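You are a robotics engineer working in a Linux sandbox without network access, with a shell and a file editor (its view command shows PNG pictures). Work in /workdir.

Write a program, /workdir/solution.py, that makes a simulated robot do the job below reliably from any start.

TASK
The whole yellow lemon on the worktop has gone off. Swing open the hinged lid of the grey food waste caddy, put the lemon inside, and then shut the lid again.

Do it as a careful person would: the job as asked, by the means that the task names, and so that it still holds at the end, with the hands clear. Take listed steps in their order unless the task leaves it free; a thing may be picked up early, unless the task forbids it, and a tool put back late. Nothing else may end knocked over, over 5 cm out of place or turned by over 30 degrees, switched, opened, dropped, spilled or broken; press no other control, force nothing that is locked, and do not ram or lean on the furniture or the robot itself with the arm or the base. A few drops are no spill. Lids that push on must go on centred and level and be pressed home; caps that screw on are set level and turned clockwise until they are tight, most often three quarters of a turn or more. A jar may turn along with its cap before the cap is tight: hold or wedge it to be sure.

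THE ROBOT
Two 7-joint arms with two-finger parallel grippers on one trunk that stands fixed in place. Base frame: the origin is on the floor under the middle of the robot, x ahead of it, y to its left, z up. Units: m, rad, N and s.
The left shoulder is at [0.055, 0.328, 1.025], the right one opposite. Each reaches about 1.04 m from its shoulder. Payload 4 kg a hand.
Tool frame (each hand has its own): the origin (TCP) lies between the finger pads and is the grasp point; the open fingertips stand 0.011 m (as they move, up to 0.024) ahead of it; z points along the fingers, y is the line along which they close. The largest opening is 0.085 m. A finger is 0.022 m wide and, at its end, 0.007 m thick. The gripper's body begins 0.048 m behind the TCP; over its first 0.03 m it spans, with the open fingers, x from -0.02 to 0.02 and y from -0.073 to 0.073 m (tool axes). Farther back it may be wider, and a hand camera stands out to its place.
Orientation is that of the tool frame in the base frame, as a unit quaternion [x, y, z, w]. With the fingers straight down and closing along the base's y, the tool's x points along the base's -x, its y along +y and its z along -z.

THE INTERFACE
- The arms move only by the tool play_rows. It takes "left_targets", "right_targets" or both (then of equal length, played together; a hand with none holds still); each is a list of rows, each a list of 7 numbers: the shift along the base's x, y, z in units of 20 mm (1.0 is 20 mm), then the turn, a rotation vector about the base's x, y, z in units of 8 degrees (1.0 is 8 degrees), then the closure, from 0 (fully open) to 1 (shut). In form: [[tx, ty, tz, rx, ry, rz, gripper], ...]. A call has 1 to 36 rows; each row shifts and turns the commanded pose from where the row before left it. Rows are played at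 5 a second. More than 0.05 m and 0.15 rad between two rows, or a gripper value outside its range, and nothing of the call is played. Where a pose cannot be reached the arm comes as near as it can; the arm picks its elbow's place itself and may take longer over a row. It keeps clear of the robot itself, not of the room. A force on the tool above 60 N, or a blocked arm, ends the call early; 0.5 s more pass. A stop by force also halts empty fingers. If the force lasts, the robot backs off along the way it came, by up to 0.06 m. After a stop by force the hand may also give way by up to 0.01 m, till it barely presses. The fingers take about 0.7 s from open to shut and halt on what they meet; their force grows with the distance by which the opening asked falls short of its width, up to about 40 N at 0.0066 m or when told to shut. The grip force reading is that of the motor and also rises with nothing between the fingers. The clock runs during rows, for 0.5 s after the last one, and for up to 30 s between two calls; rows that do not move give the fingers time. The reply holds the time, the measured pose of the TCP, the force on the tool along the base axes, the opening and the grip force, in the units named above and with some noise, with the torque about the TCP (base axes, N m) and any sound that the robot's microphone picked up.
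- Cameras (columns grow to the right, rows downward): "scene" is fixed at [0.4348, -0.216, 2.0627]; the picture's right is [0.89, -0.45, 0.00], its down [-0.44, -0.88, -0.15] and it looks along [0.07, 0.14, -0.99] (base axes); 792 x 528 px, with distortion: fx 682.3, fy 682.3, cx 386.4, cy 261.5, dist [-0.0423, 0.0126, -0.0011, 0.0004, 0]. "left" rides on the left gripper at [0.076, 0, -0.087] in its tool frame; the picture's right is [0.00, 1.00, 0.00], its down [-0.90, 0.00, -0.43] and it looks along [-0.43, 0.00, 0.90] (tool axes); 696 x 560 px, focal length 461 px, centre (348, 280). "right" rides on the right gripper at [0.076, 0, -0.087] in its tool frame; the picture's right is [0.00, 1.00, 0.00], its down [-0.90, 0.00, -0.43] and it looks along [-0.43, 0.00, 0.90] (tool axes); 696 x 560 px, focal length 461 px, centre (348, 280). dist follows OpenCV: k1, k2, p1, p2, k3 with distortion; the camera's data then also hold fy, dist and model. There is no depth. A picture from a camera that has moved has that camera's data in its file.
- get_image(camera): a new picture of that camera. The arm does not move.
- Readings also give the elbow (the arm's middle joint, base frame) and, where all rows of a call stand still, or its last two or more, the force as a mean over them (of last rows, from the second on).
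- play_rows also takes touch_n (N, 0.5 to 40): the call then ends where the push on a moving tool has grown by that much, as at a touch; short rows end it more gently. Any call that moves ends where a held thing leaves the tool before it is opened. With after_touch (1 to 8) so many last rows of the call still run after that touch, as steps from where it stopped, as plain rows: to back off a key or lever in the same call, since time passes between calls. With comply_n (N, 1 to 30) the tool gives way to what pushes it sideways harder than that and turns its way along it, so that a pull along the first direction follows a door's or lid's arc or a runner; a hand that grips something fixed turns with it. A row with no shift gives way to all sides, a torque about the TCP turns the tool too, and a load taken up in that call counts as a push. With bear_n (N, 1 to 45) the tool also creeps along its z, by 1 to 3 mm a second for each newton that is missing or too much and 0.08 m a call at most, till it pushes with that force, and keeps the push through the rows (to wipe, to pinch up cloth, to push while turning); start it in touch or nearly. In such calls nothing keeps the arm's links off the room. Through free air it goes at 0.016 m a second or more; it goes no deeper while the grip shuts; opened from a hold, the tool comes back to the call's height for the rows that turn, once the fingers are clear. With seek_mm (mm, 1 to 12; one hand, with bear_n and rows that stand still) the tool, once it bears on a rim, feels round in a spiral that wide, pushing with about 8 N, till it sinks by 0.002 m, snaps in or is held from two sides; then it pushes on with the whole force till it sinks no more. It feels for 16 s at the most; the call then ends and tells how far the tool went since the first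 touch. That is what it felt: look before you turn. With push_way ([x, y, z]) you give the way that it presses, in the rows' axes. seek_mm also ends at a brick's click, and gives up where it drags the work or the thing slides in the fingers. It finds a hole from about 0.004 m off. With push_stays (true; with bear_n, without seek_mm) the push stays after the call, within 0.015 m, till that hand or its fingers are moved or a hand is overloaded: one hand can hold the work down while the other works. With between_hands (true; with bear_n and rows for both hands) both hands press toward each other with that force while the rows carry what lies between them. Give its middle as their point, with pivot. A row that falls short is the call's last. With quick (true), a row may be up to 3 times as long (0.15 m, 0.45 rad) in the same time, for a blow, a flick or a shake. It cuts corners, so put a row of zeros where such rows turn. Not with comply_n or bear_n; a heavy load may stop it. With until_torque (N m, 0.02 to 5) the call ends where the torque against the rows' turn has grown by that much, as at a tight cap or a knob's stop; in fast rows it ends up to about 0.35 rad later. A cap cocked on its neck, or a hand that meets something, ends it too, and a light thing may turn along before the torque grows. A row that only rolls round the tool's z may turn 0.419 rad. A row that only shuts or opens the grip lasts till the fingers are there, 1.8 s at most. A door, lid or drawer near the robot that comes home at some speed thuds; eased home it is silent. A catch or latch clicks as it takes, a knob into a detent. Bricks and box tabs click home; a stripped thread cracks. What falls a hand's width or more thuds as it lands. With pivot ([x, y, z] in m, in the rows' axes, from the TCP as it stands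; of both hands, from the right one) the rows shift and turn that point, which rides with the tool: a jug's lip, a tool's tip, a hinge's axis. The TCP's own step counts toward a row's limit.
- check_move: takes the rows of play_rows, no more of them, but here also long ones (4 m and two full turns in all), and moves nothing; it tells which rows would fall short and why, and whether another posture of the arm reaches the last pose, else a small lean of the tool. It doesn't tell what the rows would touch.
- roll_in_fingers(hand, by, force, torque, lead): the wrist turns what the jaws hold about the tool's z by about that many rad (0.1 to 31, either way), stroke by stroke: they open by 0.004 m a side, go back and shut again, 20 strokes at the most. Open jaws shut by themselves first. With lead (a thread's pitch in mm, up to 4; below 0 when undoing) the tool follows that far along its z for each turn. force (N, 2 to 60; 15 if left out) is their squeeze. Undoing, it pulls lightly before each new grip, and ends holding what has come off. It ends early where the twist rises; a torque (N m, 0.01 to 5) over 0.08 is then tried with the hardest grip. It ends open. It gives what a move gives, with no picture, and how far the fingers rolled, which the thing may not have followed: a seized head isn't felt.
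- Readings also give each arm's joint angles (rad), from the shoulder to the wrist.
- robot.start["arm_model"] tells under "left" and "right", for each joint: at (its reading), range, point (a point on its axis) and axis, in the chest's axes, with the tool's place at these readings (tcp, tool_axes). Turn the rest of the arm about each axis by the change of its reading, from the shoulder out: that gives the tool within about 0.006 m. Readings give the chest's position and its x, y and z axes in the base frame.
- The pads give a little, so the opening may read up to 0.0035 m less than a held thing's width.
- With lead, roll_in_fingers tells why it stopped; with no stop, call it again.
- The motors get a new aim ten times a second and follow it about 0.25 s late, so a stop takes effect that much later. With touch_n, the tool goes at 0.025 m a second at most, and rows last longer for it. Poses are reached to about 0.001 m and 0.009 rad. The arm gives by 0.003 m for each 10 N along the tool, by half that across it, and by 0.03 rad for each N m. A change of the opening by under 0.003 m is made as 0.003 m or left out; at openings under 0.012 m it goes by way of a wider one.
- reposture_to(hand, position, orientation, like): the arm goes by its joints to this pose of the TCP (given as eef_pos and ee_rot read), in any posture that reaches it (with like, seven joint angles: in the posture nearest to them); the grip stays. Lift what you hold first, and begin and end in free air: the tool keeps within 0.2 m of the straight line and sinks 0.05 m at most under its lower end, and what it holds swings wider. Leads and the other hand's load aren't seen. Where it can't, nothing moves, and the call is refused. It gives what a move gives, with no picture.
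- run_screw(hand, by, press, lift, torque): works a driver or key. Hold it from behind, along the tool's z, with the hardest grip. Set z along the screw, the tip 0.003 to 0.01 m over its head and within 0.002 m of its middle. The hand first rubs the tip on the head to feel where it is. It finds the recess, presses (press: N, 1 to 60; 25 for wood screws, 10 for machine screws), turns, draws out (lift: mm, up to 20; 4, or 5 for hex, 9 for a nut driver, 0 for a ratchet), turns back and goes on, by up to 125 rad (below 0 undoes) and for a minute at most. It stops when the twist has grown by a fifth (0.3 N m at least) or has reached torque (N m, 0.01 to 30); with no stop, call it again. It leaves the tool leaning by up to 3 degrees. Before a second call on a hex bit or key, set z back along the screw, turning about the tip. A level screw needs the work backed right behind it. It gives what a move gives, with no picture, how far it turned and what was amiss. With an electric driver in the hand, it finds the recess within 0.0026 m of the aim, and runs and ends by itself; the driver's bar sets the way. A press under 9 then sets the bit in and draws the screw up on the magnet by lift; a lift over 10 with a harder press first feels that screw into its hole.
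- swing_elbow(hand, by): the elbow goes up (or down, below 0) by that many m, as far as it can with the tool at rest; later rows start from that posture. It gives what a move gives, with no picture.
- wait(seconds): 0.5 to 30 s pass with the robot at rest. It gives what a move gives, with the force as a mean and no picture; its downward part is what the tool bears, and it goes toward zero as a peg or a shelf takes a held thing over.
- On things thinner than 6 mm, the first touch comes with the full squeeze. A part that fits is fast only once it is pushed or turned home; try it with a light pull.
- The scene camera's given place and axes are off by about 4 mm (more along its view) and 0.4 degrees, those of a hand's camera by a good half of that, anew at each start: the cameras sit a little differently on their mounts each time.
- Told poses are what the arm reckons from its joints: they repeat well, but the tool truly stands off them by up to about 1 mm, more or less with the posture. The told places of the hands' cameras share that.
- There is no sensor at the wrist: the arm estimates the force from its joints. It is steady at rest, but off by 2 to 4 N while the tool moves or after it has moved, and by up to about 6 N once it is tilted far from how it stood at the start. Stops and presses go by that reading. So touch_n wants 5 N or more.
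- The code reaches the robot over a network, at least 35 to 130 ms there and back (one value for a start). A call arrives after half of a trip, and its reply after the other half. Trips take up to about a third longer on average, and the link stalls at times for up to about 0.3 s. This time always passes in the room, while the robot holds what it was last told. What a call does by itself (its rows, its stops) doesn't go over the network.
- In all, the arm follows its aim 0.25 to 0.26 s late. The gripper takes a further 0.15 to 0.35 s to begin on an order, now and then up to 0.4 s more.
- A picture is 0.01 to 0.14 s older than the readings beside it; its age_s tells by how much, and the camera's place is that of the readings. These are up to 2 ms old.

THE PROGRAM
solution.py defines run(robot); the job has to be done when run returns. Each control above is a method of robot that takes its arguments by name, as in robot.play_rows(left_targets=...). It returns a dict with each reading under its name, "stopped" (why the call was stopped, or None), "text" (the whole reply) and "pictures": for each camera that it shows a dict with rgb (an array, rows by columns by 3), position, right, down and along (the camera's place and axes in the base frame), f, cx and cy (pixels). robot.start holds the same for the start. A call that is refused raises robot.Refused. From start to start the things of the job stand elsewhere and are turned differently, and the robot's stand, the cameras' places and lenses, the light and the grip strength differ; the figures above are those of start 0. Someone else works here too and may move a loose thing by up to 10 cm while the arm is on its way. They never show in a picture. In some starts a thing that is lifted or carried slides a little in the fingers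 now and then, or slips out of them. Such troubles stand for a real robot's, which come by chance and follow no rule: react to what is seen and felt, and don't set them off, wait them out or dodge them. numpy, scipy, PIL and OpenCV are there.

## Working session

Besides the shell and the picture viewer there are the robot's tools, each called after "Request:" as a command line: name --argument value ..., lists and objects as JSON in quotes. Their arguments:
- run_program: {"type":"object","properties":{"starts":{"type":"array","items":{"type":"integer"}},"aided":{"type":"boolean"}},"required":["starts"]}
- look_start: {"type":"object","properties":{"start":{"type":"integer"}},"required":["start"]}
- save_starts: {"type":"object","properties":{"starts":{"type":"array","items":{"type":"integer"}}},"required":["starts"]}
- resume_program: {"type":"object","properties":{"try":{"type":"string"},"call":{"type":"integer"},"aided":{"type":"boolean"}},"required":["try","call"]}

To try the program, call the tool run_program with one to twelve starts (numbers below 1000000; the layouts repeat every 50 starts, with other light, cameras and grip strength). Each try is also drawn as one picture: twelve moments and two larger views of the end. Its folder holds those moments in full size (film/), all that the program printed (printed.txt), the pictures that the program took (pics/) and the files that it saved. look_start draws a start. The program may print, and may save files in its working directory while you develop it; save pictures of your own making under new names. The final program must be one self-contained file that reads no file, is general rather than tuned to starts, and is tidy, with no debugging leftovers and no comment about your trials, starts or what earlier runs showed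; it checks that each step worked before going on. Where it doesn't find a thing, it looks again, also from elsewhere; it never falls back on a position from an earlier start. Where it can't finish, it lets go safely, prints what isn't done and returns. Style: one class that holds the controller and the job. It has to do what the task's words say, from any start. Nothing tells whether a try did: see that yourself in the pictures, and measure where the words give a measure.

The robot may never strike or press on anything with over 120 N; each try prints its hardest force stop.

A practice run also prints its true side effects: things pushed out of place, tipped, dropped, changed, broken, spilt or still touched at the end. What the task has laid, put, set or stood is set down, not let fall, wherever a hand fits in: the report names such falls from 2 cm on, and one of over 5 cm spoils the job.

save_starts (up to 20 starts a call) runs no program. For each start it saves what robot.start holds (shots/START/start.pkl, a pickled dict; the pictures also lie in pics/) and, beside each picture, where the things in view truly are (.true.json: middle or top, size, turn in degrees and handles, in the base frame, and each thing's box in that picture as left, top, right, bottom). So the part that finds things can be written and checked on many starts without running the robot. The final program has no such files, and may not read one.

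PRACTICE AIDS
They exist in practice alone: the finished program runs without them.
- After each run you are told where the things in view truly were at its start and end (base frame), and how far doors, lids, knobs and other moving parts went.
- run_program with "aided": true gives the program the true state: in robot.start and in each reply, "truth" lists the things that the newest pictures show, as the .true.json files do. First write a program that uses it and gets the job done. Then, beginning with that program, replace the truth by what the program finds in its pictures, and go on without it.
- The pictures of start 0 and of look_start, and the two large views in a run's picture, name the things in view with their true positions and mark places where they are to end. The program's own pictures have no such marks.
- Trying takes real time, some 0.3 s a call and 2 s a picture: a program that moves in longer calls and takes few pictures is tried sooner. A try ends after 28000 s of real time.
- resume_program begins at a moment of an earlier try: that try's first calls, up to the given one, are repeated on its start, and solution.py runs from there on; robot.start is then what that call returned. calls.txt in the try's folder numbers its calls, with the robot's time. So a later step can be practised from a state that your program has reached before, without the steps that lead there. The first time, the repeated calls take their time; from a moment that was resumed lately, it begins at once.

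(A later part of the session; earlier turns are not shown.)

```bash
cd /workdir; for s in 7 16; do echo == $s; cut -c1-200 runs/017_start$s/log.txt | grep -v ' at ' | head -100; done
```

```text
== 7
 18.1 find_caddy [ 0.419 -0.533  0.9    0.94   0.001  0.001] 0 true [ 0.424 -0.527] lid -0 xy err [-5. -6.] tab err(u,s,n) [-7.1 -0.4 -1.2]
 18.1 SWING 2.4 right [-0.009 -0.244  1.   ] [-2.5 -2.5 -2.5 -2.5] squeeze 0.006
 25.6 survey 0.0072 score 0.41 true [ 0.424 -0.527] lid -0 xy err [-0. -1.] tab err(u,s,n) [-0.  -1.6  0.3]
 27.9 confirm True score 0.38 true [ 0.424 -0.527] lid -0 xy err [ 0. -1.] tab err(u,s,n) [-0.3 -1.6  0.8]
 29.9 confirm False score 0.06 true [ 0.458 -0.459] lid -0 xy err [-34. -69.] tab err(u,s,n) [-74.6 -15.4   2. ]
 29.9 back_off 0.0852 [-0.5, -3.0, -0.1] [-0.798, 0.23, -0.871, 1.449, 0.367, 1.377, 0.852]
 34.8 plan  -1.0 lid  -0.0 caddy d [0. 0. 0.] yaw 0.0 tilt 0 tab in tool [ 50.9 -15.3 111.7] w 0.0852 0.0 F [-2.158 -1.962 -1.199] T [ 0.172 -0.047  0.05 ]
 40.3 find_caddy [ 0.454 -0.465  0.9    0.966 -0.    -0.   ] 0 true [ 0.458 -0.459] lid -0 xy err [-4. -6.] tab err(u,s,n) [-6.   0.9  0. ]
 40.3 SWING 1.7 right [-0.009  0.     1.   ] [  7.5  -5.  -22.5 -37.5] squeeze 0.006
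 48.1 survey 0.0065 score 0.49 true [ 0.458 -0.459] lid -0 xy err [ 0. -1.] tab err(u,s,n) [0.8 0.2 1. ]
 50.7 confirm True score 0.38 true [ 0.458 -0.459] lid -0 xy err [ 0. -1.] tab err(u,s,n) [ 0.3 -0.4  1. ]
 52.6 confirm True score 0.35 true [ 0.458 -0.459] lid -0 xy err [ 1. -0.] tab err(u,s,n) [0.2 0.2 2. ]
 56.6 plan   0.0 lid  -0.0 caddy d [0. 0. 0.] yaw 0.0 tilt 0 tab in tool [-6.4  0.1 16.1] w 0.0852 0.6 F [-0.216 -1.973 -0.198] T [ 0.31  -0.114 -0.021]
 58.6 grip right 0.0640 0.0699 27.7 [0.9, -2.6, 2.3]
 58.6 plan   0.0 lid   0.0 caddy d [-1.  0.  0.] yaw 0.0 tilt 0 tab in tool [-6.3  0.3 16.6] w 0.0699 27.7 F [-1.616 -2.219  2.307] T [0.782 0.031 0.087]
 60.9 plan  18.0 lid  18.2 caddy d [ 1. -0. -0.] yaw 0.0 tilt 0 tab in tool [-6.9  0.5 17. ] w 0.0699 27.5 F [-0.674  0.265 -0.897] T [-0.194 -0.037 -0.019]
 63.0 plan  36.0 lid  36.0 caddy d [ 1. -0. -0.] yaw 0.0 tilt 0 tab in tool [-6.5  0.9 17.1] w 0.0699 27.6 F [-0.664 -2.037 -1.697] T [0.123 0.158 0.199]
 65.3 plan  54.0 lid  54.3 caddy d [ 2. -1. -0.] yaw 0.0 tilt 0 tab in tool [-5.7  0.9 16.1] w 0.0699 28.5 F [-0.4   -1.367 -2.098] T [0.113 0.102 0.29 ]
 67.5 plan  72.0 lid  72.5 caddy d [ 3. -1. -0.] yaw 0.0 tilt 0 tab in tool [-6.2  0.5 16.2] w 0.0699 28.0 F [-0.126 -1.057 -1.499] T [0.087 0.157 0.33 ]
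 69.6 plan  90.0 lid  90.2 caddy d [ 0. -2.  1.] yaw 0.0 tilt 1 tab in tool [-5.8  0.  16.4] w 0.0699 27.7 F [ 1.229 -2.309 -1.204] T [0.045 0.359 0.46 ]
 71.5 plan 106.5 lid 102.7 caddy d [-10.  -1.   0.] yaw 0.0 tilt 0 tab in tool [-5.4  0.1 16. ] w 0.0699 28.4 F [ 1.34  -2.61   4.496] T [-0.058  0.421  0.62 ]
 71.5 back_off 0.0699 [2.9, -0.4, 4.5] [-1.735, 0.696, -1.035, 0.995, -0.648, 1.918, 1.545]
 77.6 plan  -1.0 lid 108.0 caddy d [-10.  -1.   0.] yaw 0.0 tilt 0 tab in tool [-21.3 -15.8  76. ] w 0.0852 0.0 F [ 2.584 -2.838  2.391] T [0.114 0.576 0.649]
 82.5 survey 0.0090 score 0.41 true [ 0.453 -0.468] lid 108 xy err [1. 1.] tab err(u,s,n) [-0.1  0.  -1. ]
 82.5 SWING 1.7 right [-0.009  0.     1.   ] [  7.5  -5.  -22.5 -35. ] squeeze 0.006
 85.0 survey 0.0009 score 0.43 true [ 0.453 -0.468] lid 108 xy err [0. 1.] tab err(u,s,n) [ 0.2 -0.3 -0.5]
 89.2 confirm True score 0.51 true [ 0.453 -0.468] lid 108 xy err [1. 0.] tab err(u,s,n) [ 0.1 -0.2 -0.7]
 91.2 confirm True score 0.52 true [ 0.453 -0.468] lid 108 xy err [1. 1.] tab err(u,s,n) [ 0.2 -0.3 -1.1]
 95.3 plan   0.0 lid 108.0 caddy d [0. 0. 0.] yaw 0.0 tilt 0 tab in tool [-7.5 -1.  10.9] w 0.0852 0.1 F [ 1.792 -0.83   2.999] T [-0.058  0.628  0.401]
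 97.2 grip right 0.0640 0.0699 32.2 [1.9, 0.7, 2.9]
 97.2 plan 108.0 lid 107.9 caddy d [0. 0. 0.] yaw 0.0 tilt 0 tab in tool [-7.3 -0.  11.8] w 0.0699 32.2 F [ 1.659 -1.165  2.898] T [-0.005  0.604  0.45 ]
 99.3 plan  90.0 lid  90.0 caddy d [ 1. -1. -0.] yaw 0.0 tilt 0 tab in tool [-6.6  0.3 12.7] w 0.0699 31.1 F [ 0.596 -2.263 -1.002] T [0.008 0.48  0.6  ]
101.5 plan  72.0 lid  72.8 caddy d [ 3. -1. -0.] yaw 0.0 tilt 0 tab in tool [-6.9  0.2 12.3] w 0.0699 31.1 F [ 0.382 -2.658  1.798] T [0.19  0.375 0.36 ]
103.6 plan  54.0 lid  54.9 caddy d [ 4.  0. -0.] yaw 0.0 tilt 0 tab in tool [-7.4  0.2 11.9] w 0.0699 31.3 F [-0.496 -3.146  2.998] T [0.324 0.2   0.29 ]
105.8 plan  36.0 lid  36.6 caddy d [ 3. -1. -0.] yaw 0.0 tilt 0 tab in tool [-6.6  0.1 11.9] w 0.0699 31.4 F [ 1.128 -2.505  1.198] T [0.359 0.114 0.3  ]
107.9 plan  18.0 lid  18.6 caddy d [ 2. -1. -0.] yaw 0.0 tilt 0 tab in tool [-6.2  0.1 12. ] w 0.0699 31.7 F [ 1.197 -1.726  0.598] T [0.291 0.335 0.13 ]
110.0 plan   0.5 lid   1.0 caddy d [ 3. -2. -0.] yaw 1.0 tilt 0 tab in tool [-6.3  0.7 12.1] w 0.0699 31.5 F [-1.346 -0.691  1.5  ] T [ 0.103  0.132 -0.01 ]
110.0 back_off 0.0699 [-0.2, -1.5, 1.5] [-0.691, 0.396, -0.78, 1.281, 0.164, 1.489, 0.925]
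111.8   ## heard: thud
115.2 plan  -1.0 lid  -0.0 caddy d [ 3. -2. -0.] yaw 1.0 tilt 0 tab in tool [-14.7   0.9  96.3] w 0.0852 0.1 F [-1.118 -2.599 -1.002] T [ 0.394 -0.007  0.04 ]
117.3 survey 0.0023 score 0.48 true [ 0.456 -0.467] lid -0 xy err [0. 0.] tab err(u,s,n) [ 0.3 -0.3  1. ]
117.3 SWING 1.7 right [-0.009  0.     1.   ] [  7.5  -2.5 -20.  -35. ] squeeze 0.002
118.9 survey 0.0007 score 0.47 true [ 0.456 -0.467] lid -0 xy err [-0.  0.] tab err(u,s,n) [ 0.3 -0.1  0.5]
121.5 confirm True score 0.37 true [ 0.456 -0.467] lid -0 xy err [-0.  1.] tab err(u,s,n) [-0.2 -0.1  1. ]
123.6 confirm True score 0.38 true [ 0.456 -0.467] lid -0 xy err [-0.  1.] tab err(u,s,n) [-0.2  0.1  1.2]
127.5 plan   0.0 lid  -0.0 caddy d [0. 0. 0.] yaw 0.0 tilt 0 tab in tool [-6.1  0.1 15.6] w 0.0852 0.0 F [-0.627 -0.675  0.302] T [ 0.186 -0.006 -0.041]
129.6 grip right 0.0680 0.0699 17.0 [-0.1, -1.7, 1.7]
129.6 plan   0.0 lid   0.0 caddy d [0. 0. 0.] yaw 0.0 tilt 0 tab in tool [-6.9  0.8 14.7] w 0.0699 17.0 F [-1.451 -0.881  1.705] T [0.425 0.    0.128]
131.8 plan  18.0 lid  18.1 caddy d [ 1.  1. -0.] yaw 0.0 tilt 0 tab in tool [-6.9  0.2 15.1] w 0.0699 17.4 F [-1.65  -1.133 -0.494] T [ 0.038 -0.108  0.13 ]
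134.0 plan  36.0 lid  36.1 caddy d [ 1. -1. -0.] yaw 0.0 tilt 0 tab in tool [-6.5  0.2 15.7] w 0.0699 17.3 F [ 0.85  -1.236  0.096] T [0.113 0.296 0.12 ]
136.2 plan  54.0 lid  54.0 caddy d [ 1.  1. -0.] yaw 0.0 tilt 0 tab in tool [-6.5  0.1 15.5] w 0.0699 16.9 F [ 1.121 -2.509  0.894] T [0.195 0.266 0.399]
138.3 plan  72.0 lid  71.9 caddy d [ 1.  1. -0.] yaw 0.0 tilt 0 tab in tool [-6.8 -0.2 14.5] w 0.0699 17.3 F [ 0.715 -1.571 -0.104] T [-0.003  0.288  0.28 ]
140.5 plan  90.0 lid  89.8 caddy d [ 1.  1. -0.] yaw 0.0 tilt 0 tab in tool [-6.  -0.3 14.2] w 0.0699 16.5 F [ 1.775 -1.695  0.992] T [0.126 0.207 0.44 ]
142.4 plan 106.5 lid 106.1 caddy d [-1.  1.  0.] yaw 0.0 tilt 0 tab in tool [-5.6  0.2 14.9] w 0.0699 17.8 F [ 0.813 -3.458  3.995] T [0.131 0.465 0.52 ]
142.4 back_off 0.0699 [3.3, -1.3, 4.0] [-1.737, 0.714, -1.002, 1.005, -0.682, 1.925, 1.574]
147.8 plan  -1.0 lid 108.0 caddy d [-1.  1.  0.] yaw 0.0 tilt 0 tab in tool [-16.1 -18.1  84.8] w 0.0852 0.1 F [ 1.566 -0.506  1.394] T [-0.009  0.297  0.29 ]
152.8 survey 0.0019 score 0.43 true [ 0.455 -0.467] lid 108 xy err [-0.  1.] tab err(u,s,n) [ 1.3 -0.7 -0.1]
152.8 SWING 1.8 right [-0.009  0.     1.   ] [  7.5  -5.  -20.  -35. ] squeeze 0.002
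155.3 survey 0.0010 score 0.44 true [ 0.455 -0.467] lid 108 xy err [-0.  0.] tab err(u,s,n) [ 0.7 -0.7 -0.2]
159.8 confirm True score 0.51 true [ 0.455 -0.467] lid 108 xy err [1. 1.] tab err(u,s,n) [ 0.4 -0.6 -0.6]
161.9 confirm True score 0.51 true [ 0.455 -0.467] lid 108 xy err [2. 1.] tab err(u,s,n) [ 0.3 -0.9 -0.7]
165.8 plan   0.0 lid 108.0 caddy d [0. 0. 0.] yaw 0.0 tilt 0 tab in tool [-6.9 -0.8 12.3] w 0.0852 0.1 F [ 1.193 -2.458  1.795] T [-0.011  0.318  0.69 ]
167.8 grip right 0.0680 0.0699 18.6 [3.1, -0.8, 1.5]
167.8 plan 108.0 lid 107.9 caddy d [0. 0. 0.] yaw 0.0 tilt 0 tab in tool [-6.8  0.1 13. ] w 0.0699 18.6 F [ 1.087 -3.014  1.495] T [-0.016  0.29   0.68 ]
170.0 plan  90.0 lid  91.0 caddy d [2. 1. 1.] yaw 0.0 tilt 1 tab in tool [-5.8  0.7 13.2] w 0.0699 18.6 F [ 2.033 -1.031 -1.604] T [-0.053  0.398  0.421]
172.1 plan  72.0 lid  73.7 caddy d [ 6.  0. -0.] yaw 0.0 tilt 0 tab in tool [-7.3 -0.4 12.1] w 0.0699 18.9 F [ 1.548 -2.093  0.995] T [0.244 0.371 0.48 ]
174.3 plan  54.0 lid  55.2 caddy d [ 6.  0. -0.] yaw 0.0 tilt 0 tab in tool [-6.8  0.3 13. ] w 0.0699 18.4 F [ 0.292 -1.137  2.098] T [-0.168  0.176  0.23 ]
176.4 plan  36.0 lid  36.3 caddy d [4. 0. 1.] yaw 0.0 tilt 1 tab in tool [-7.   0.7 12.6] w 0.0699 18.0 F [ 0.894 -0.601  0.298] T [0.03  0.117 0.2  ]
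178.6 plan  18.0 lid  18.6 caddy d [ 4.  0. -0.] yaw 0.0 tilt 0 tab in tool [-6.5 -0.  12.4] w 0.0699 18.4 F [ 1.372 -1.125  1.297] T [0.008 0.272 0.11 ]
180.8 plan   0.5 lid   1.3 caddy d [ 1. -0. -0.] yaw 0.0 tilt 0 tab in tool [-6.4  0.  12.6] w 0.0699 17.8 F [ 0.018 -1.802 -0.402] T [0.335 0.059 0.12 ]
180.8 back_off 0.0699 [1.5, -1.0, -0.4] [-0.689, 0.394, -0.777, 1.279, 0.159, 1.487, 0.932]
182.6   ## heard: thud
186.0 plan  -1.0 lid  -0.0 caddy d [ 1. -0. -0.] yaw 0.0 tilt 0 tab in tool [-16.2  -0.3  97.2] w 0.0852 0.0 F [-0.088  0.306 -1.4  ] T [-0.056  0.047 -0.08 ]
188.0 survey 0.0008 score 0.48 true [ 0.456 -0.466] lid -0 xy err [ 1. -1.] tab err(u,s,n) [ 0.3 -0.8  1.4]
== 16
 20.3 find_caddy [ 0.642 -0.072  0.9    0.14  -0.     0.   ] 0 true [ 0.654 -0.069] lid -0 xy err [-12.  -3.] tab err(u,s,n) [-11.4  -2.1  -0.1]
 20.3 SWING 1.2 right [-0.009  0.     1.   ] [ 27.5   0.  -30.  -62.5] squeeze 0.006
 30.1 survey 0.0126 score 0.51 true [ 0.654 -0.069] lid -0 xy err [0. 1.] tab err(u,s,n) [0.3 1.1 0.4]
 34.2 confirm True score 0.39 true [ 0.654 -0.069] lid -0 xy err [-0.  1.] tab err(u,s,n) [ 0.2  0.6 -0.3]
 36.3 confirm False score 0.09 true [ 0.719 -0.101] lid -0 xy err [-65.  33.] tab err(u,s,n) [-59.2  49.9  -0.3]
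 36.3 back_off 0.0852 [-0.3, 0.1, -0.7] [0.351, 0.817, -0.361, 0.48, 0.445, 1.412, -0.365]
 41.3 plan  -1.0 lid  -0.0 caddy d [0. 0. 0.] yaw 0.0 tilt 0 tab in tool [ 22.4  49.6 146.8] w 0.0852 0.0 F [-1.053 -0.955 -0.799] T [ 0.202 -0.475 -0.01 ]
 50.9 find_caddy [ 0.708 -0.105  0.9    0.068 -0.    -0.001] 0 true [ 0.719 -0.101] lid -0 xy err [-11.  -4.] tab err(u,s,n) [-11.   -3.7  -0.2]
 50.9 SWING 2.6 right [-0.009  0.     1.   ] [ 30.    7.5 -22.5 -57.5] squeeze 0.006
 60.8 survey 0.0110 score 0.48 true [ 0.719 -0.101] lid -0 xy err [-1.  1.] tab err(u,s,n) [-0.6  1.1  0.1]
 63.6 confirm True score 0.27 true [ 0.719 -0.101] lid -0 xy err [-1.  1.] tab err(u,s,n) [-0.4  0.6  0.1]
 65.6 confirm True score 0.29 true [ 0.719 -0.101] lid -0 xy err [-1.  1.] tab err(u,s,n) [-0.4  0.6 -0. ]
 68.2 back_off 0.0852 [-0.6, 1.0, 0.8] [0.354, 1.045, -0.155, 0.035, 0.297, 1.545, -0.258]
 72.4 plan  -1.0 lid  -0.0 caddy d [0. 0. 0.] yaw 0.0 tilt 0 tab in tool [-23.1   2.5  99.7] w 0.0852 0.0 F [1.198 0.02  1.904] T [0.09  0.014 0.25 ]
 83.8 find_caddy [ 0.708 -0.105  0.9    0.07  -0.    -0.001] 0 true [ 0.719 -0.101] lid -0 xy err [-11.  -4.] tab err(u,s,n) [-11.1  -2.7  -0.1]
 83.8 SWING 2.6 right [-0.009  0.     1.   ] [ 30.    7.5 -22.5 -57.5] squeeze 0.006
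 93.7 survey 0.0104 score 0.50 true [ 0.719 -0.101] lid -0 xy err [-1.  0.] tab err(u,s,n) [-0.7  0.   0.3]
 96.4 confirm True score 0.27 true [ 0.719 -0.101] lid -0 xy err [-1.  0.] tab err(u,s,n) [-0.7  0.4  0.2]
 98.3 confirm True score 0.30 true [ 0.719 -0.101] lid -0 xy err [-1.  0.] tab err(u,s,n) [-0.6  0.4  0.3]
101.3 back_off 0.0852 [-0.5, -0.3, 1.7] [0.354, 1.051, 0.077, 0.028, 0.063, 1.546, -0.244]
105.8 plan  -1.0 lid  -0.0 caddy d [0. 0. 0.] yaw 0.0 tilt 0 tab in tool [-22.2   0.7  92.9] w 0.0852 0.1 F [-0.715  1.255  0.997] T [-0.087 -0.104 -0.16 ]
115.6 find_caddy [ 0.708 -0.104  0.9    0.078 -0.001 -0.001] 0 true [ 0.719 -0.101] lid -0 xy err [-11.  -3.] tab err(u,s,n) [-11.1  -1.    0.1]
115.6 SWING 5.3 right [-0.009  0.122  1.   ] [ 30.  10. -10. -40.] squeeze 0.006
125.3 survey 0.0113 score 0.49 true [ 0.719 -0.101] lid -0 xy err [-1.  1.] tab err(u,s,n) [-0.2  0.2 -0.1]
128.7 confirm True score 0.30 true [ 0.719 -0.101] lid -0 xy err [-1.  1.] tab err(u,s,n) [-0.8  0.4  0.1]
130.7 confirm True score 0.39 true [ 0.719 -0.101] lid -0 xy err [-1.  1.] tab err(u,s,n) [-0.8  0.4  0.1]
134.3 plan   0.0 lid  -0.0 caddy d [0. 0. 0.] yaw 0.0 tilt 0 tab in tool [-9.2  1.7 10.1] w 0.0852 0.5 F [ 0.778 -0.351  1.101] T [ 0.098 -0.027 -0.05 ]
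136.6 grip right 0.0635 0.0704 22.6 [0.5, -0.6, 1.7]
136.6 plan   0.0 lid  -0.0 caddy d [0. 0. 0.] yaw 0.0 tilt 0 tab in tool [-9.1 -0.1 10.6] w 0.0704 22.6 F [ 0.459 -0.63   1.701] T [ 0.128 -0.339  0.07 ]
138.8 plan  18.0 lid  17.7 caddy d [ 1.  1. -0.] yaw -1.0 tilt 0 tab in tool [-9.2  0.5  9.7] w 0.0704 22.5 F [ 0.113  1.695 -1.002] T [-0.384 -0.045 -0.12 ]
140.9 plan  36.0 lid  35.5 caddy d [ 1.  1. -0.] yaw -1.0 tilt 0 tab in tool [-8.6 -0.   9.6] w 0.0704 22.0 F [1.589 1.298 0.199] T [-0.305  0.08  -0.04 ]
143.0 plan  54.0 lid  53.5 caddy d [ 0.  1. -0.] yaw -1.0 tilt 0 tab in tool [-8.5  0.1  9.9] w 0.07 21.9 F [-0.552 -0.764  1.201] T [-0.057 -0.096  0.05 ]
145.3 plan  72.0 lid  71.4 caddy d [ 1.  1. -0.] yaw -1.0 tilt 0 tab in tool [-8.8  0.3  9.4] w 0.07 22.2 F [0.618 1.764 1.298] T [-0.33  -0.139 -0.14 ]
147.4 plan  90.0 lid  89.7 caddy d [ 2. -0.  1.] yaw -2.0 tilt 1 tab in tool [-8.9  0.8  9.7] w 0.07 22.8 F [0.152 0.795 3.399] T [-0.248  0.036 -0.05 ]
149.3 plan 106.5 lid 106.6 caddy d [ 3. -2.  1.] yaw -3.0 tilt 1 tab in tool [-9.   0.5  8.8] w 0.0704 22.0 F [0.118 0.298 4.7  ] T [-0.242  0.136  0.13 ]
149.3 back_off 0.0704 [0.1, 0.3, 4.7] [0.728, -0.096, 0.098, 1.77, 0.901, 0.51, -1.058]
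154.5 plan  -1.0 lid 108.0 caddy d [ 1. -3.  0.] yaw -1.0 tilt 0 tab in tool [-16.8  -0.3  89.2] w 0.0852 0.0 F [-0.412 -0.174 -0.7  ] T [ 0.175 -0.232  0.04 ]
155.7 survey 0.0038 score 0.47 true [ 0.718 -0.104] lid 108 xy err [1. 1.] tab err(u,s,n) [-1.2  0.1  0.2]
155.7 SWING 4.6 right [-0.009  0.     1.   ] [ 30.    7.5 -22.5 -57.5] squeeze 0.006
158.1 survey 0.0006 score 0.51 true [ 0.718 -0.104] lid 108 xy err [1. 1.] tab err(u,s,n) [-0.8 -0.4 -0.4]
160.0 confirm True score 0.51 true [ 0.718 -0.104] lid 108 xy err [1. 1.] tab err(u,s,n) [-0.6 -0.4 -0.3]
162.0 confirm True score 0.58 true [ 0.718 -0.104] lid 108 xy err [1. 1.] tab err(u,s,n) [-0.6 -0.1 -0.2]
165.9 plan   0.0 lid 108.0 caddy d [0. 0. 0.] yaw 0.0 tilt 0 tab in tool [-7.3 -0.7 11.8] w 0.0852 0.1 F [-0.41   1.823  0.7  ] T [-0.07   0.003 -0.1  ]
167.8 grip right 0.0640 0.07 17.8 [-0.6, 1.7, 0.8]
167.8 plan 108.0 lid 108.0 caddy d [0. 0. 0.] yaw 0.0 tilt 0 tab in tool [-7.4 -0.6 12. ] w 0.07 17.8 F [-0.515  1.728  0.8  ] T [-0.07  -0.007 -0.09 ]
169.9 plan  90.0 lid  90.1 caddy d [0. 0. 0.] yaw 0.0 tilt 0 tab in tool [-7.9 -0.3 12.2] w 0.07 18.3 F [ 0.718  0.364 -1.3  ] T [-0.172 -0.041  0.15 ]
172.0 plan  72.0 lid  72.2 caddy d [ 1.  1. -0.] yaw 0.0 tilt 0 tab in tool [-7.   0.1 12.8] w 0.07 18.2 F [0.924 0.455 0.2  ] T [0.204 0.481 0.06 ]
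174.2 plan  54.0 lid  54.7 caddy d [ 1. -0. -0.] yaw 0.0 tilt 0 tab in tool [-6.8  0.2 11.8] w 0.07 18.3 F [-0.173 -1.493  1.801] T [ 0.24  -0.212  0.1  ]
176.3 plan  36.0 lid  36.4 caddy d [ 1. -0. -0.] yaw 0.0 tilt 0 tab in tool [-7.   0.7 11.6] w 0.07 17.8 F [1.124 0.445 1.299] T [ 0.104 -0.115  0.12 ]
178.4 plan  18.0 lid  18.0 caddy d [ 1. -0.  1.] yaw 0.0 tilt 0 tab in tool [-7.4 -0.3 12.5] w 0.07 18.6 F [1.059 1.15  2.199] T [-0.066  0.083 -0.19 ]
180.6   ## heard: thud
180.6 plan   0.5 lid   0.6 caddy d [-2.  0.  0.] yaw 0.0 tilt 0 tab in tool [-8.1 -0.  12.3] w 0.07 17.8 F [-0.291  2.217 -0.801] T [-0.125 -0.104 -0.08 ]
180.6 back_off 0.07 [-0.4, 2.2, -0.8] [0.358, 0.983, 0.045, 0.199, 0.112, 1.45, -0.278]
186.4 plan  -1.0 lid  -0.0 caddy d [-2.  0.  0.] yaw 0.0 tilt 0 tab in tool [-21.2   2.   88.6] w 0.0852 0.0 F [-1.588  0.279  0.4  ] T [ 0.016 -0.081  0.12 ]
188.7 survey 0.0031 score 0.47 true [ 0.716 -0.104] lid -0 xy err [-0.  0.] tab err(u,s,n) [-0.3  1.   0.8]
188.7 SWING 3.2 right [-0.009  0.     1.   ] [ 30.    7.5 -22.5 -57.5] squeeze 0.002
190.6 survey 0.0009 score 0.43 true [ 0.716 -0.104] lid -0 xy err [0. 1.] tab err(u,s,n) [0.2 0.2 0.7]
193.5 confirm True score 0.28 true [ 0.716 -0.104] lid -0 xy err [-2.  1.] tab err(u,s,n) [-1.   0.4  0.3]
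195.5 confirm True score 0.32 true [ 0.716 -0.104] lid -0 xy err [0. 0.] tab err(u,s,n) [0.4 0.2 0.8]
197.6 back_off 0.0852 [1.0, 1.3, 1.3] [0.37, 1.023, 0.649, 0.033, -0.489, 1.581, -0.26]
202.1 plan  -1.0 lid  -0.0 caddy d [-2.  0.  0.] yaw 0.0 tilt 0 tab in tool [-27.    1.5 106.1] w 0.0852 0.0 F [-1.703 -0.02   0.002] T [ 0.094 -0.335 -0.01 ]
211.8 find_caddy [ 0.704 -0.107  0.9    0.052 -0.001 -0.001] 0 true [ 0.716 -0.104] lid -0 xy err [-12.  -3.] tab err(u,s,n) [-11.8  -1.8   0.1]
211.8 SWING 2.4 right [-0.009  0.     1.   ] [ 30.    7.5 -22.5 -57.5] squeeze 0.002
222.6 survey 0.0111 score 0.48 true [ 0.716 -0.104] lid -0 xy err [-1.  1.] tab err(u,s,n) [-0.8  0.6  0.4]
226.0 confirm True score 0.28 true [ 0.716 -0.104] lid -0 xy err [-1.  1.] tab err(u,s,n) [-0.9  0.5  0.6]
228.4 confirm True score 0.32 true [ 0.716 -0.104] lid -0 xy err [-1.  0.] tab err(u,s,n) [-0.8  0.   0.3]
230.7 back_off 0.0852 [-1.2, -0.3, 1.1] [0.377, 1.025, 0.846, 0.033, -0.679, 1.585, -0.26]
235.4 plan  -1.0 lid  -0.0 caddy d [-2.  0. -0.] yaw 0.0 tilt 0 tab in tool [-26.2   2.9 105.8] w 0.0852 0.1 F [-0.155  1.009  0.999] T [-0.038 -0.178  0.18 ]
245.9 find_caddy [ 0.704 -0.107  0.9    0.051 -0.001 -0.001] 0 true [ 0.716 -0.104] lid -0 xy err [-12.  -3.] tab err(u,s,n) [-11.6  -2.    0.1]
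245.9 SWING 2.4 right [-0.009  0.     1.   ] [ 30.    7.5 -22.5 -57.5] squeeze 0.002
255.9 survey 0.0106 score 0.48 true [ 0.716 -0.104] lid -0 xy err [-2.  1.] tab err(u,s,n) [-0.8  0.3 -0. ]
260.2 confirm True score 0.29 true [ 0.716 -0.104] lid -0 xy err [-2.  1.] tab err(u,s,n) [-0.9  0.1 -0.2]
262.7 confirm True score 0.32 true [ 0.716 -0.104] lid -0 xy err [-2.  1.] tab err(u,s,n) [-1. -0.  0.]
263.8 back_off 0.0852 [-0.9, 0.1, 0.1] [0.372, 1.009, 0.616, 0.04, -0.459, 1.592, -0.257]
268.2 plan  -1.0 lid  -0.0 caddy d [-2.  0. -0.] yaw 0.0 tilt 0 tab in tool [-25.2   3.9 115.5] w 0.0852 0.0 F [ 1.268 -0.756  0.303] T [0.281 0.018 0.34 ]
278.0 find_caddy [ 0.704 -0.107  0.9    0.036 -0.     0.   ] 0 true [ 0.716 -0.104] lid -0 xy err [-12.  -3.] tab err(u,s,n) [-11.4  -4.   -0.2]
278.0 SWING 5.0 right [-0.009  0.    -1.   ] [ 30.   20.   -7.5 -45. ] squeeze 0.002
290.0 survey 0.0105 score 0.52 true [ 0.716 -0.104] lid -0 xy err [-2. -0.] tab err(u,s,n) [-1.6 -0.9  0.3]
292.7 confirm True score 0.51 true [ 0.716 -0.104] lid -0 xy err [-1.  0.] tab err(u,s,n) [-1.4 -1.   0.9]
295.0 confirm True score 0.54 true [ 0.716 -0.104] lid -0 xy err [-1. -0.] tab err(u,s,n) [-1.5 -1.1  0.6]
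299.1 plan   0.0 lid  -0.0 caddy d [0. 0. 0.] yaw 0.0 tilt 0 tab in tool [ 9.4  0.4 15.2] w 0.0852 0.0 F [1.265 1.25  2.092] T [-0.174 -0.102  0.041]
300.8 grip right 0.0680 0.07 17.9 [0.6, 1.5, 1.3]
300.8 plan   0.0 lid  -0.0 caddy d [0. 0. 0.] yaw 0.0 tilt 0 tab in tool [ 8.8 -0.5 15.3] w 0.07 17.9 F [0.671 1.474 1.295] T [-0.184  0.148 -0.029]
302.9 plan  18.0 lid  17.7 caddy d [ 1. -0. -0.] yaw 0.0 tilt 0 tab in tool [ 9.  -0.6 14.8] w 0.07 17.5 F [ 2.259  1.401 -0.913] T [-0.111 -0.035  0.051]
305.0 plan  36.0 lid  35.5 caddy d [ 1. -1. -0.] yaw 0.0 tilt 0 tab in tool [ 8.  -0.6 15.3] w 0.07 17.9 F [ 0.886  2.062 -0.907] T [-0.113 -0.065 -0.039]
307.1 plan  54.0 lid  53.3 caddy d [ 1. -1. -0.] yaw 0.0 tilt 0 tab in tool [ 8.3  0.2 15.2] w 0.07 18.0 F [ 0.156  1.294 -0.103] T [-0.02   0.001 -0.06 ]
309.3 plan  72.0 lid  71.2 caddy d [-0. -1.  0.] yaw 0.0 tilt 0 tab in tool [ 7.7  0.4 16. ] w 0.07 18.1 F [ 0.539 -1.523  1.1  ] T [ 0.349 -0.045  0.128]
311.6 plan  90.0 lid  89.2 caddy d [-0. -1.  0.] yaw 0.0 tilt 0 tab in tool [ 6.6 -0.2 15.1] w 0.07 18.1 F [1.208 2.055 3.691] T [ 0.24  -0.001 -0.071]
313.6 plan 106.5 lid 105.6 caddy d [-0. -1.  0.] yaw 0.0 tilt 0 tab in tool [ 6.5 -0.  15. ] w 0.07 18.3 F [-0.448  0.727  4.401] T [-0.095  0.104  0.11 ]
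313.6 back_off 0.07 [-0.5, 0.7, 4.4] [1.838, -0.103, 0.986, 1.649, 1.028, 0.909, 1.974]
318.8 plan  -1.0 lid 108.0 caddy d [-0. -1.  0.] yaw 0.0 tilt 0 tab in tool [15.7  1.  94.3] w 0.0852 0.0 F [ 0.082 -0.404  0.   ] T [0.081 0.017 0.11 ]
320.2 survey 0.0032 score 0.57 true [ 0.712 -0.105] lid 108 xy err [ 1. -1.] tab err(u,s,n) [-1.1 -0.  -0.8]
320.2 SWING 3.0 right [-0.009  0.     1.   ] [ 30.    7.5 -22.5 -57.5] squeeze 0.002
328.0 survey 0.0015 score 0.55 true [ 0.712 -0.105] lid 108 xy err [1. 0.] tab err(u,s,n) [-0.5  0.3  0.2]
329.8 confirm True score 0.55 true [ 0.712 -0.105] lid 108 xy err [1. 0.] tab err(u,s,n) [-0.4  0.4  0.1]
331.8 confirm True score 0.57 true [ 0.712 -0.105] lid 108 xy err [1. 0.] tab err(u,s,n) [-0.5  0.4  0.2]
335.8 plan   0.0 lid 108.0 caddy d [0. 0. 0.] yaw 0.0 tilt 0 tab in tool [-6.5  0.  11. ] w 0.0852 0.1 F [0.65  1.174 0.399] T [-0.053 -0.058 -0.05 ]
337.6 grip right 0.0680 0.07 17.9 [-0.4, 0.6, 2.6]
337.6 plan 108.0 lid 108.0 caddy d [ 1. -0. -0.] yaw 0.0 tilt 0 tab in tool [-6.5 -0.2 12.2] w 0.07 17.9 F [-0.372  0.616  2.6  ] T [-0.078 -0.197 -0.09 ]
339.7 plan  90.0 lid  89.9 caddy d [ 1. -0. -0.] yaw 0.0 tilt 0 tab in tool [-7. -0. 13.] w 0.07 18.1 F [0.28 1.89 1.4 ] T [-0.278  0.052 -0.14 ]
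```

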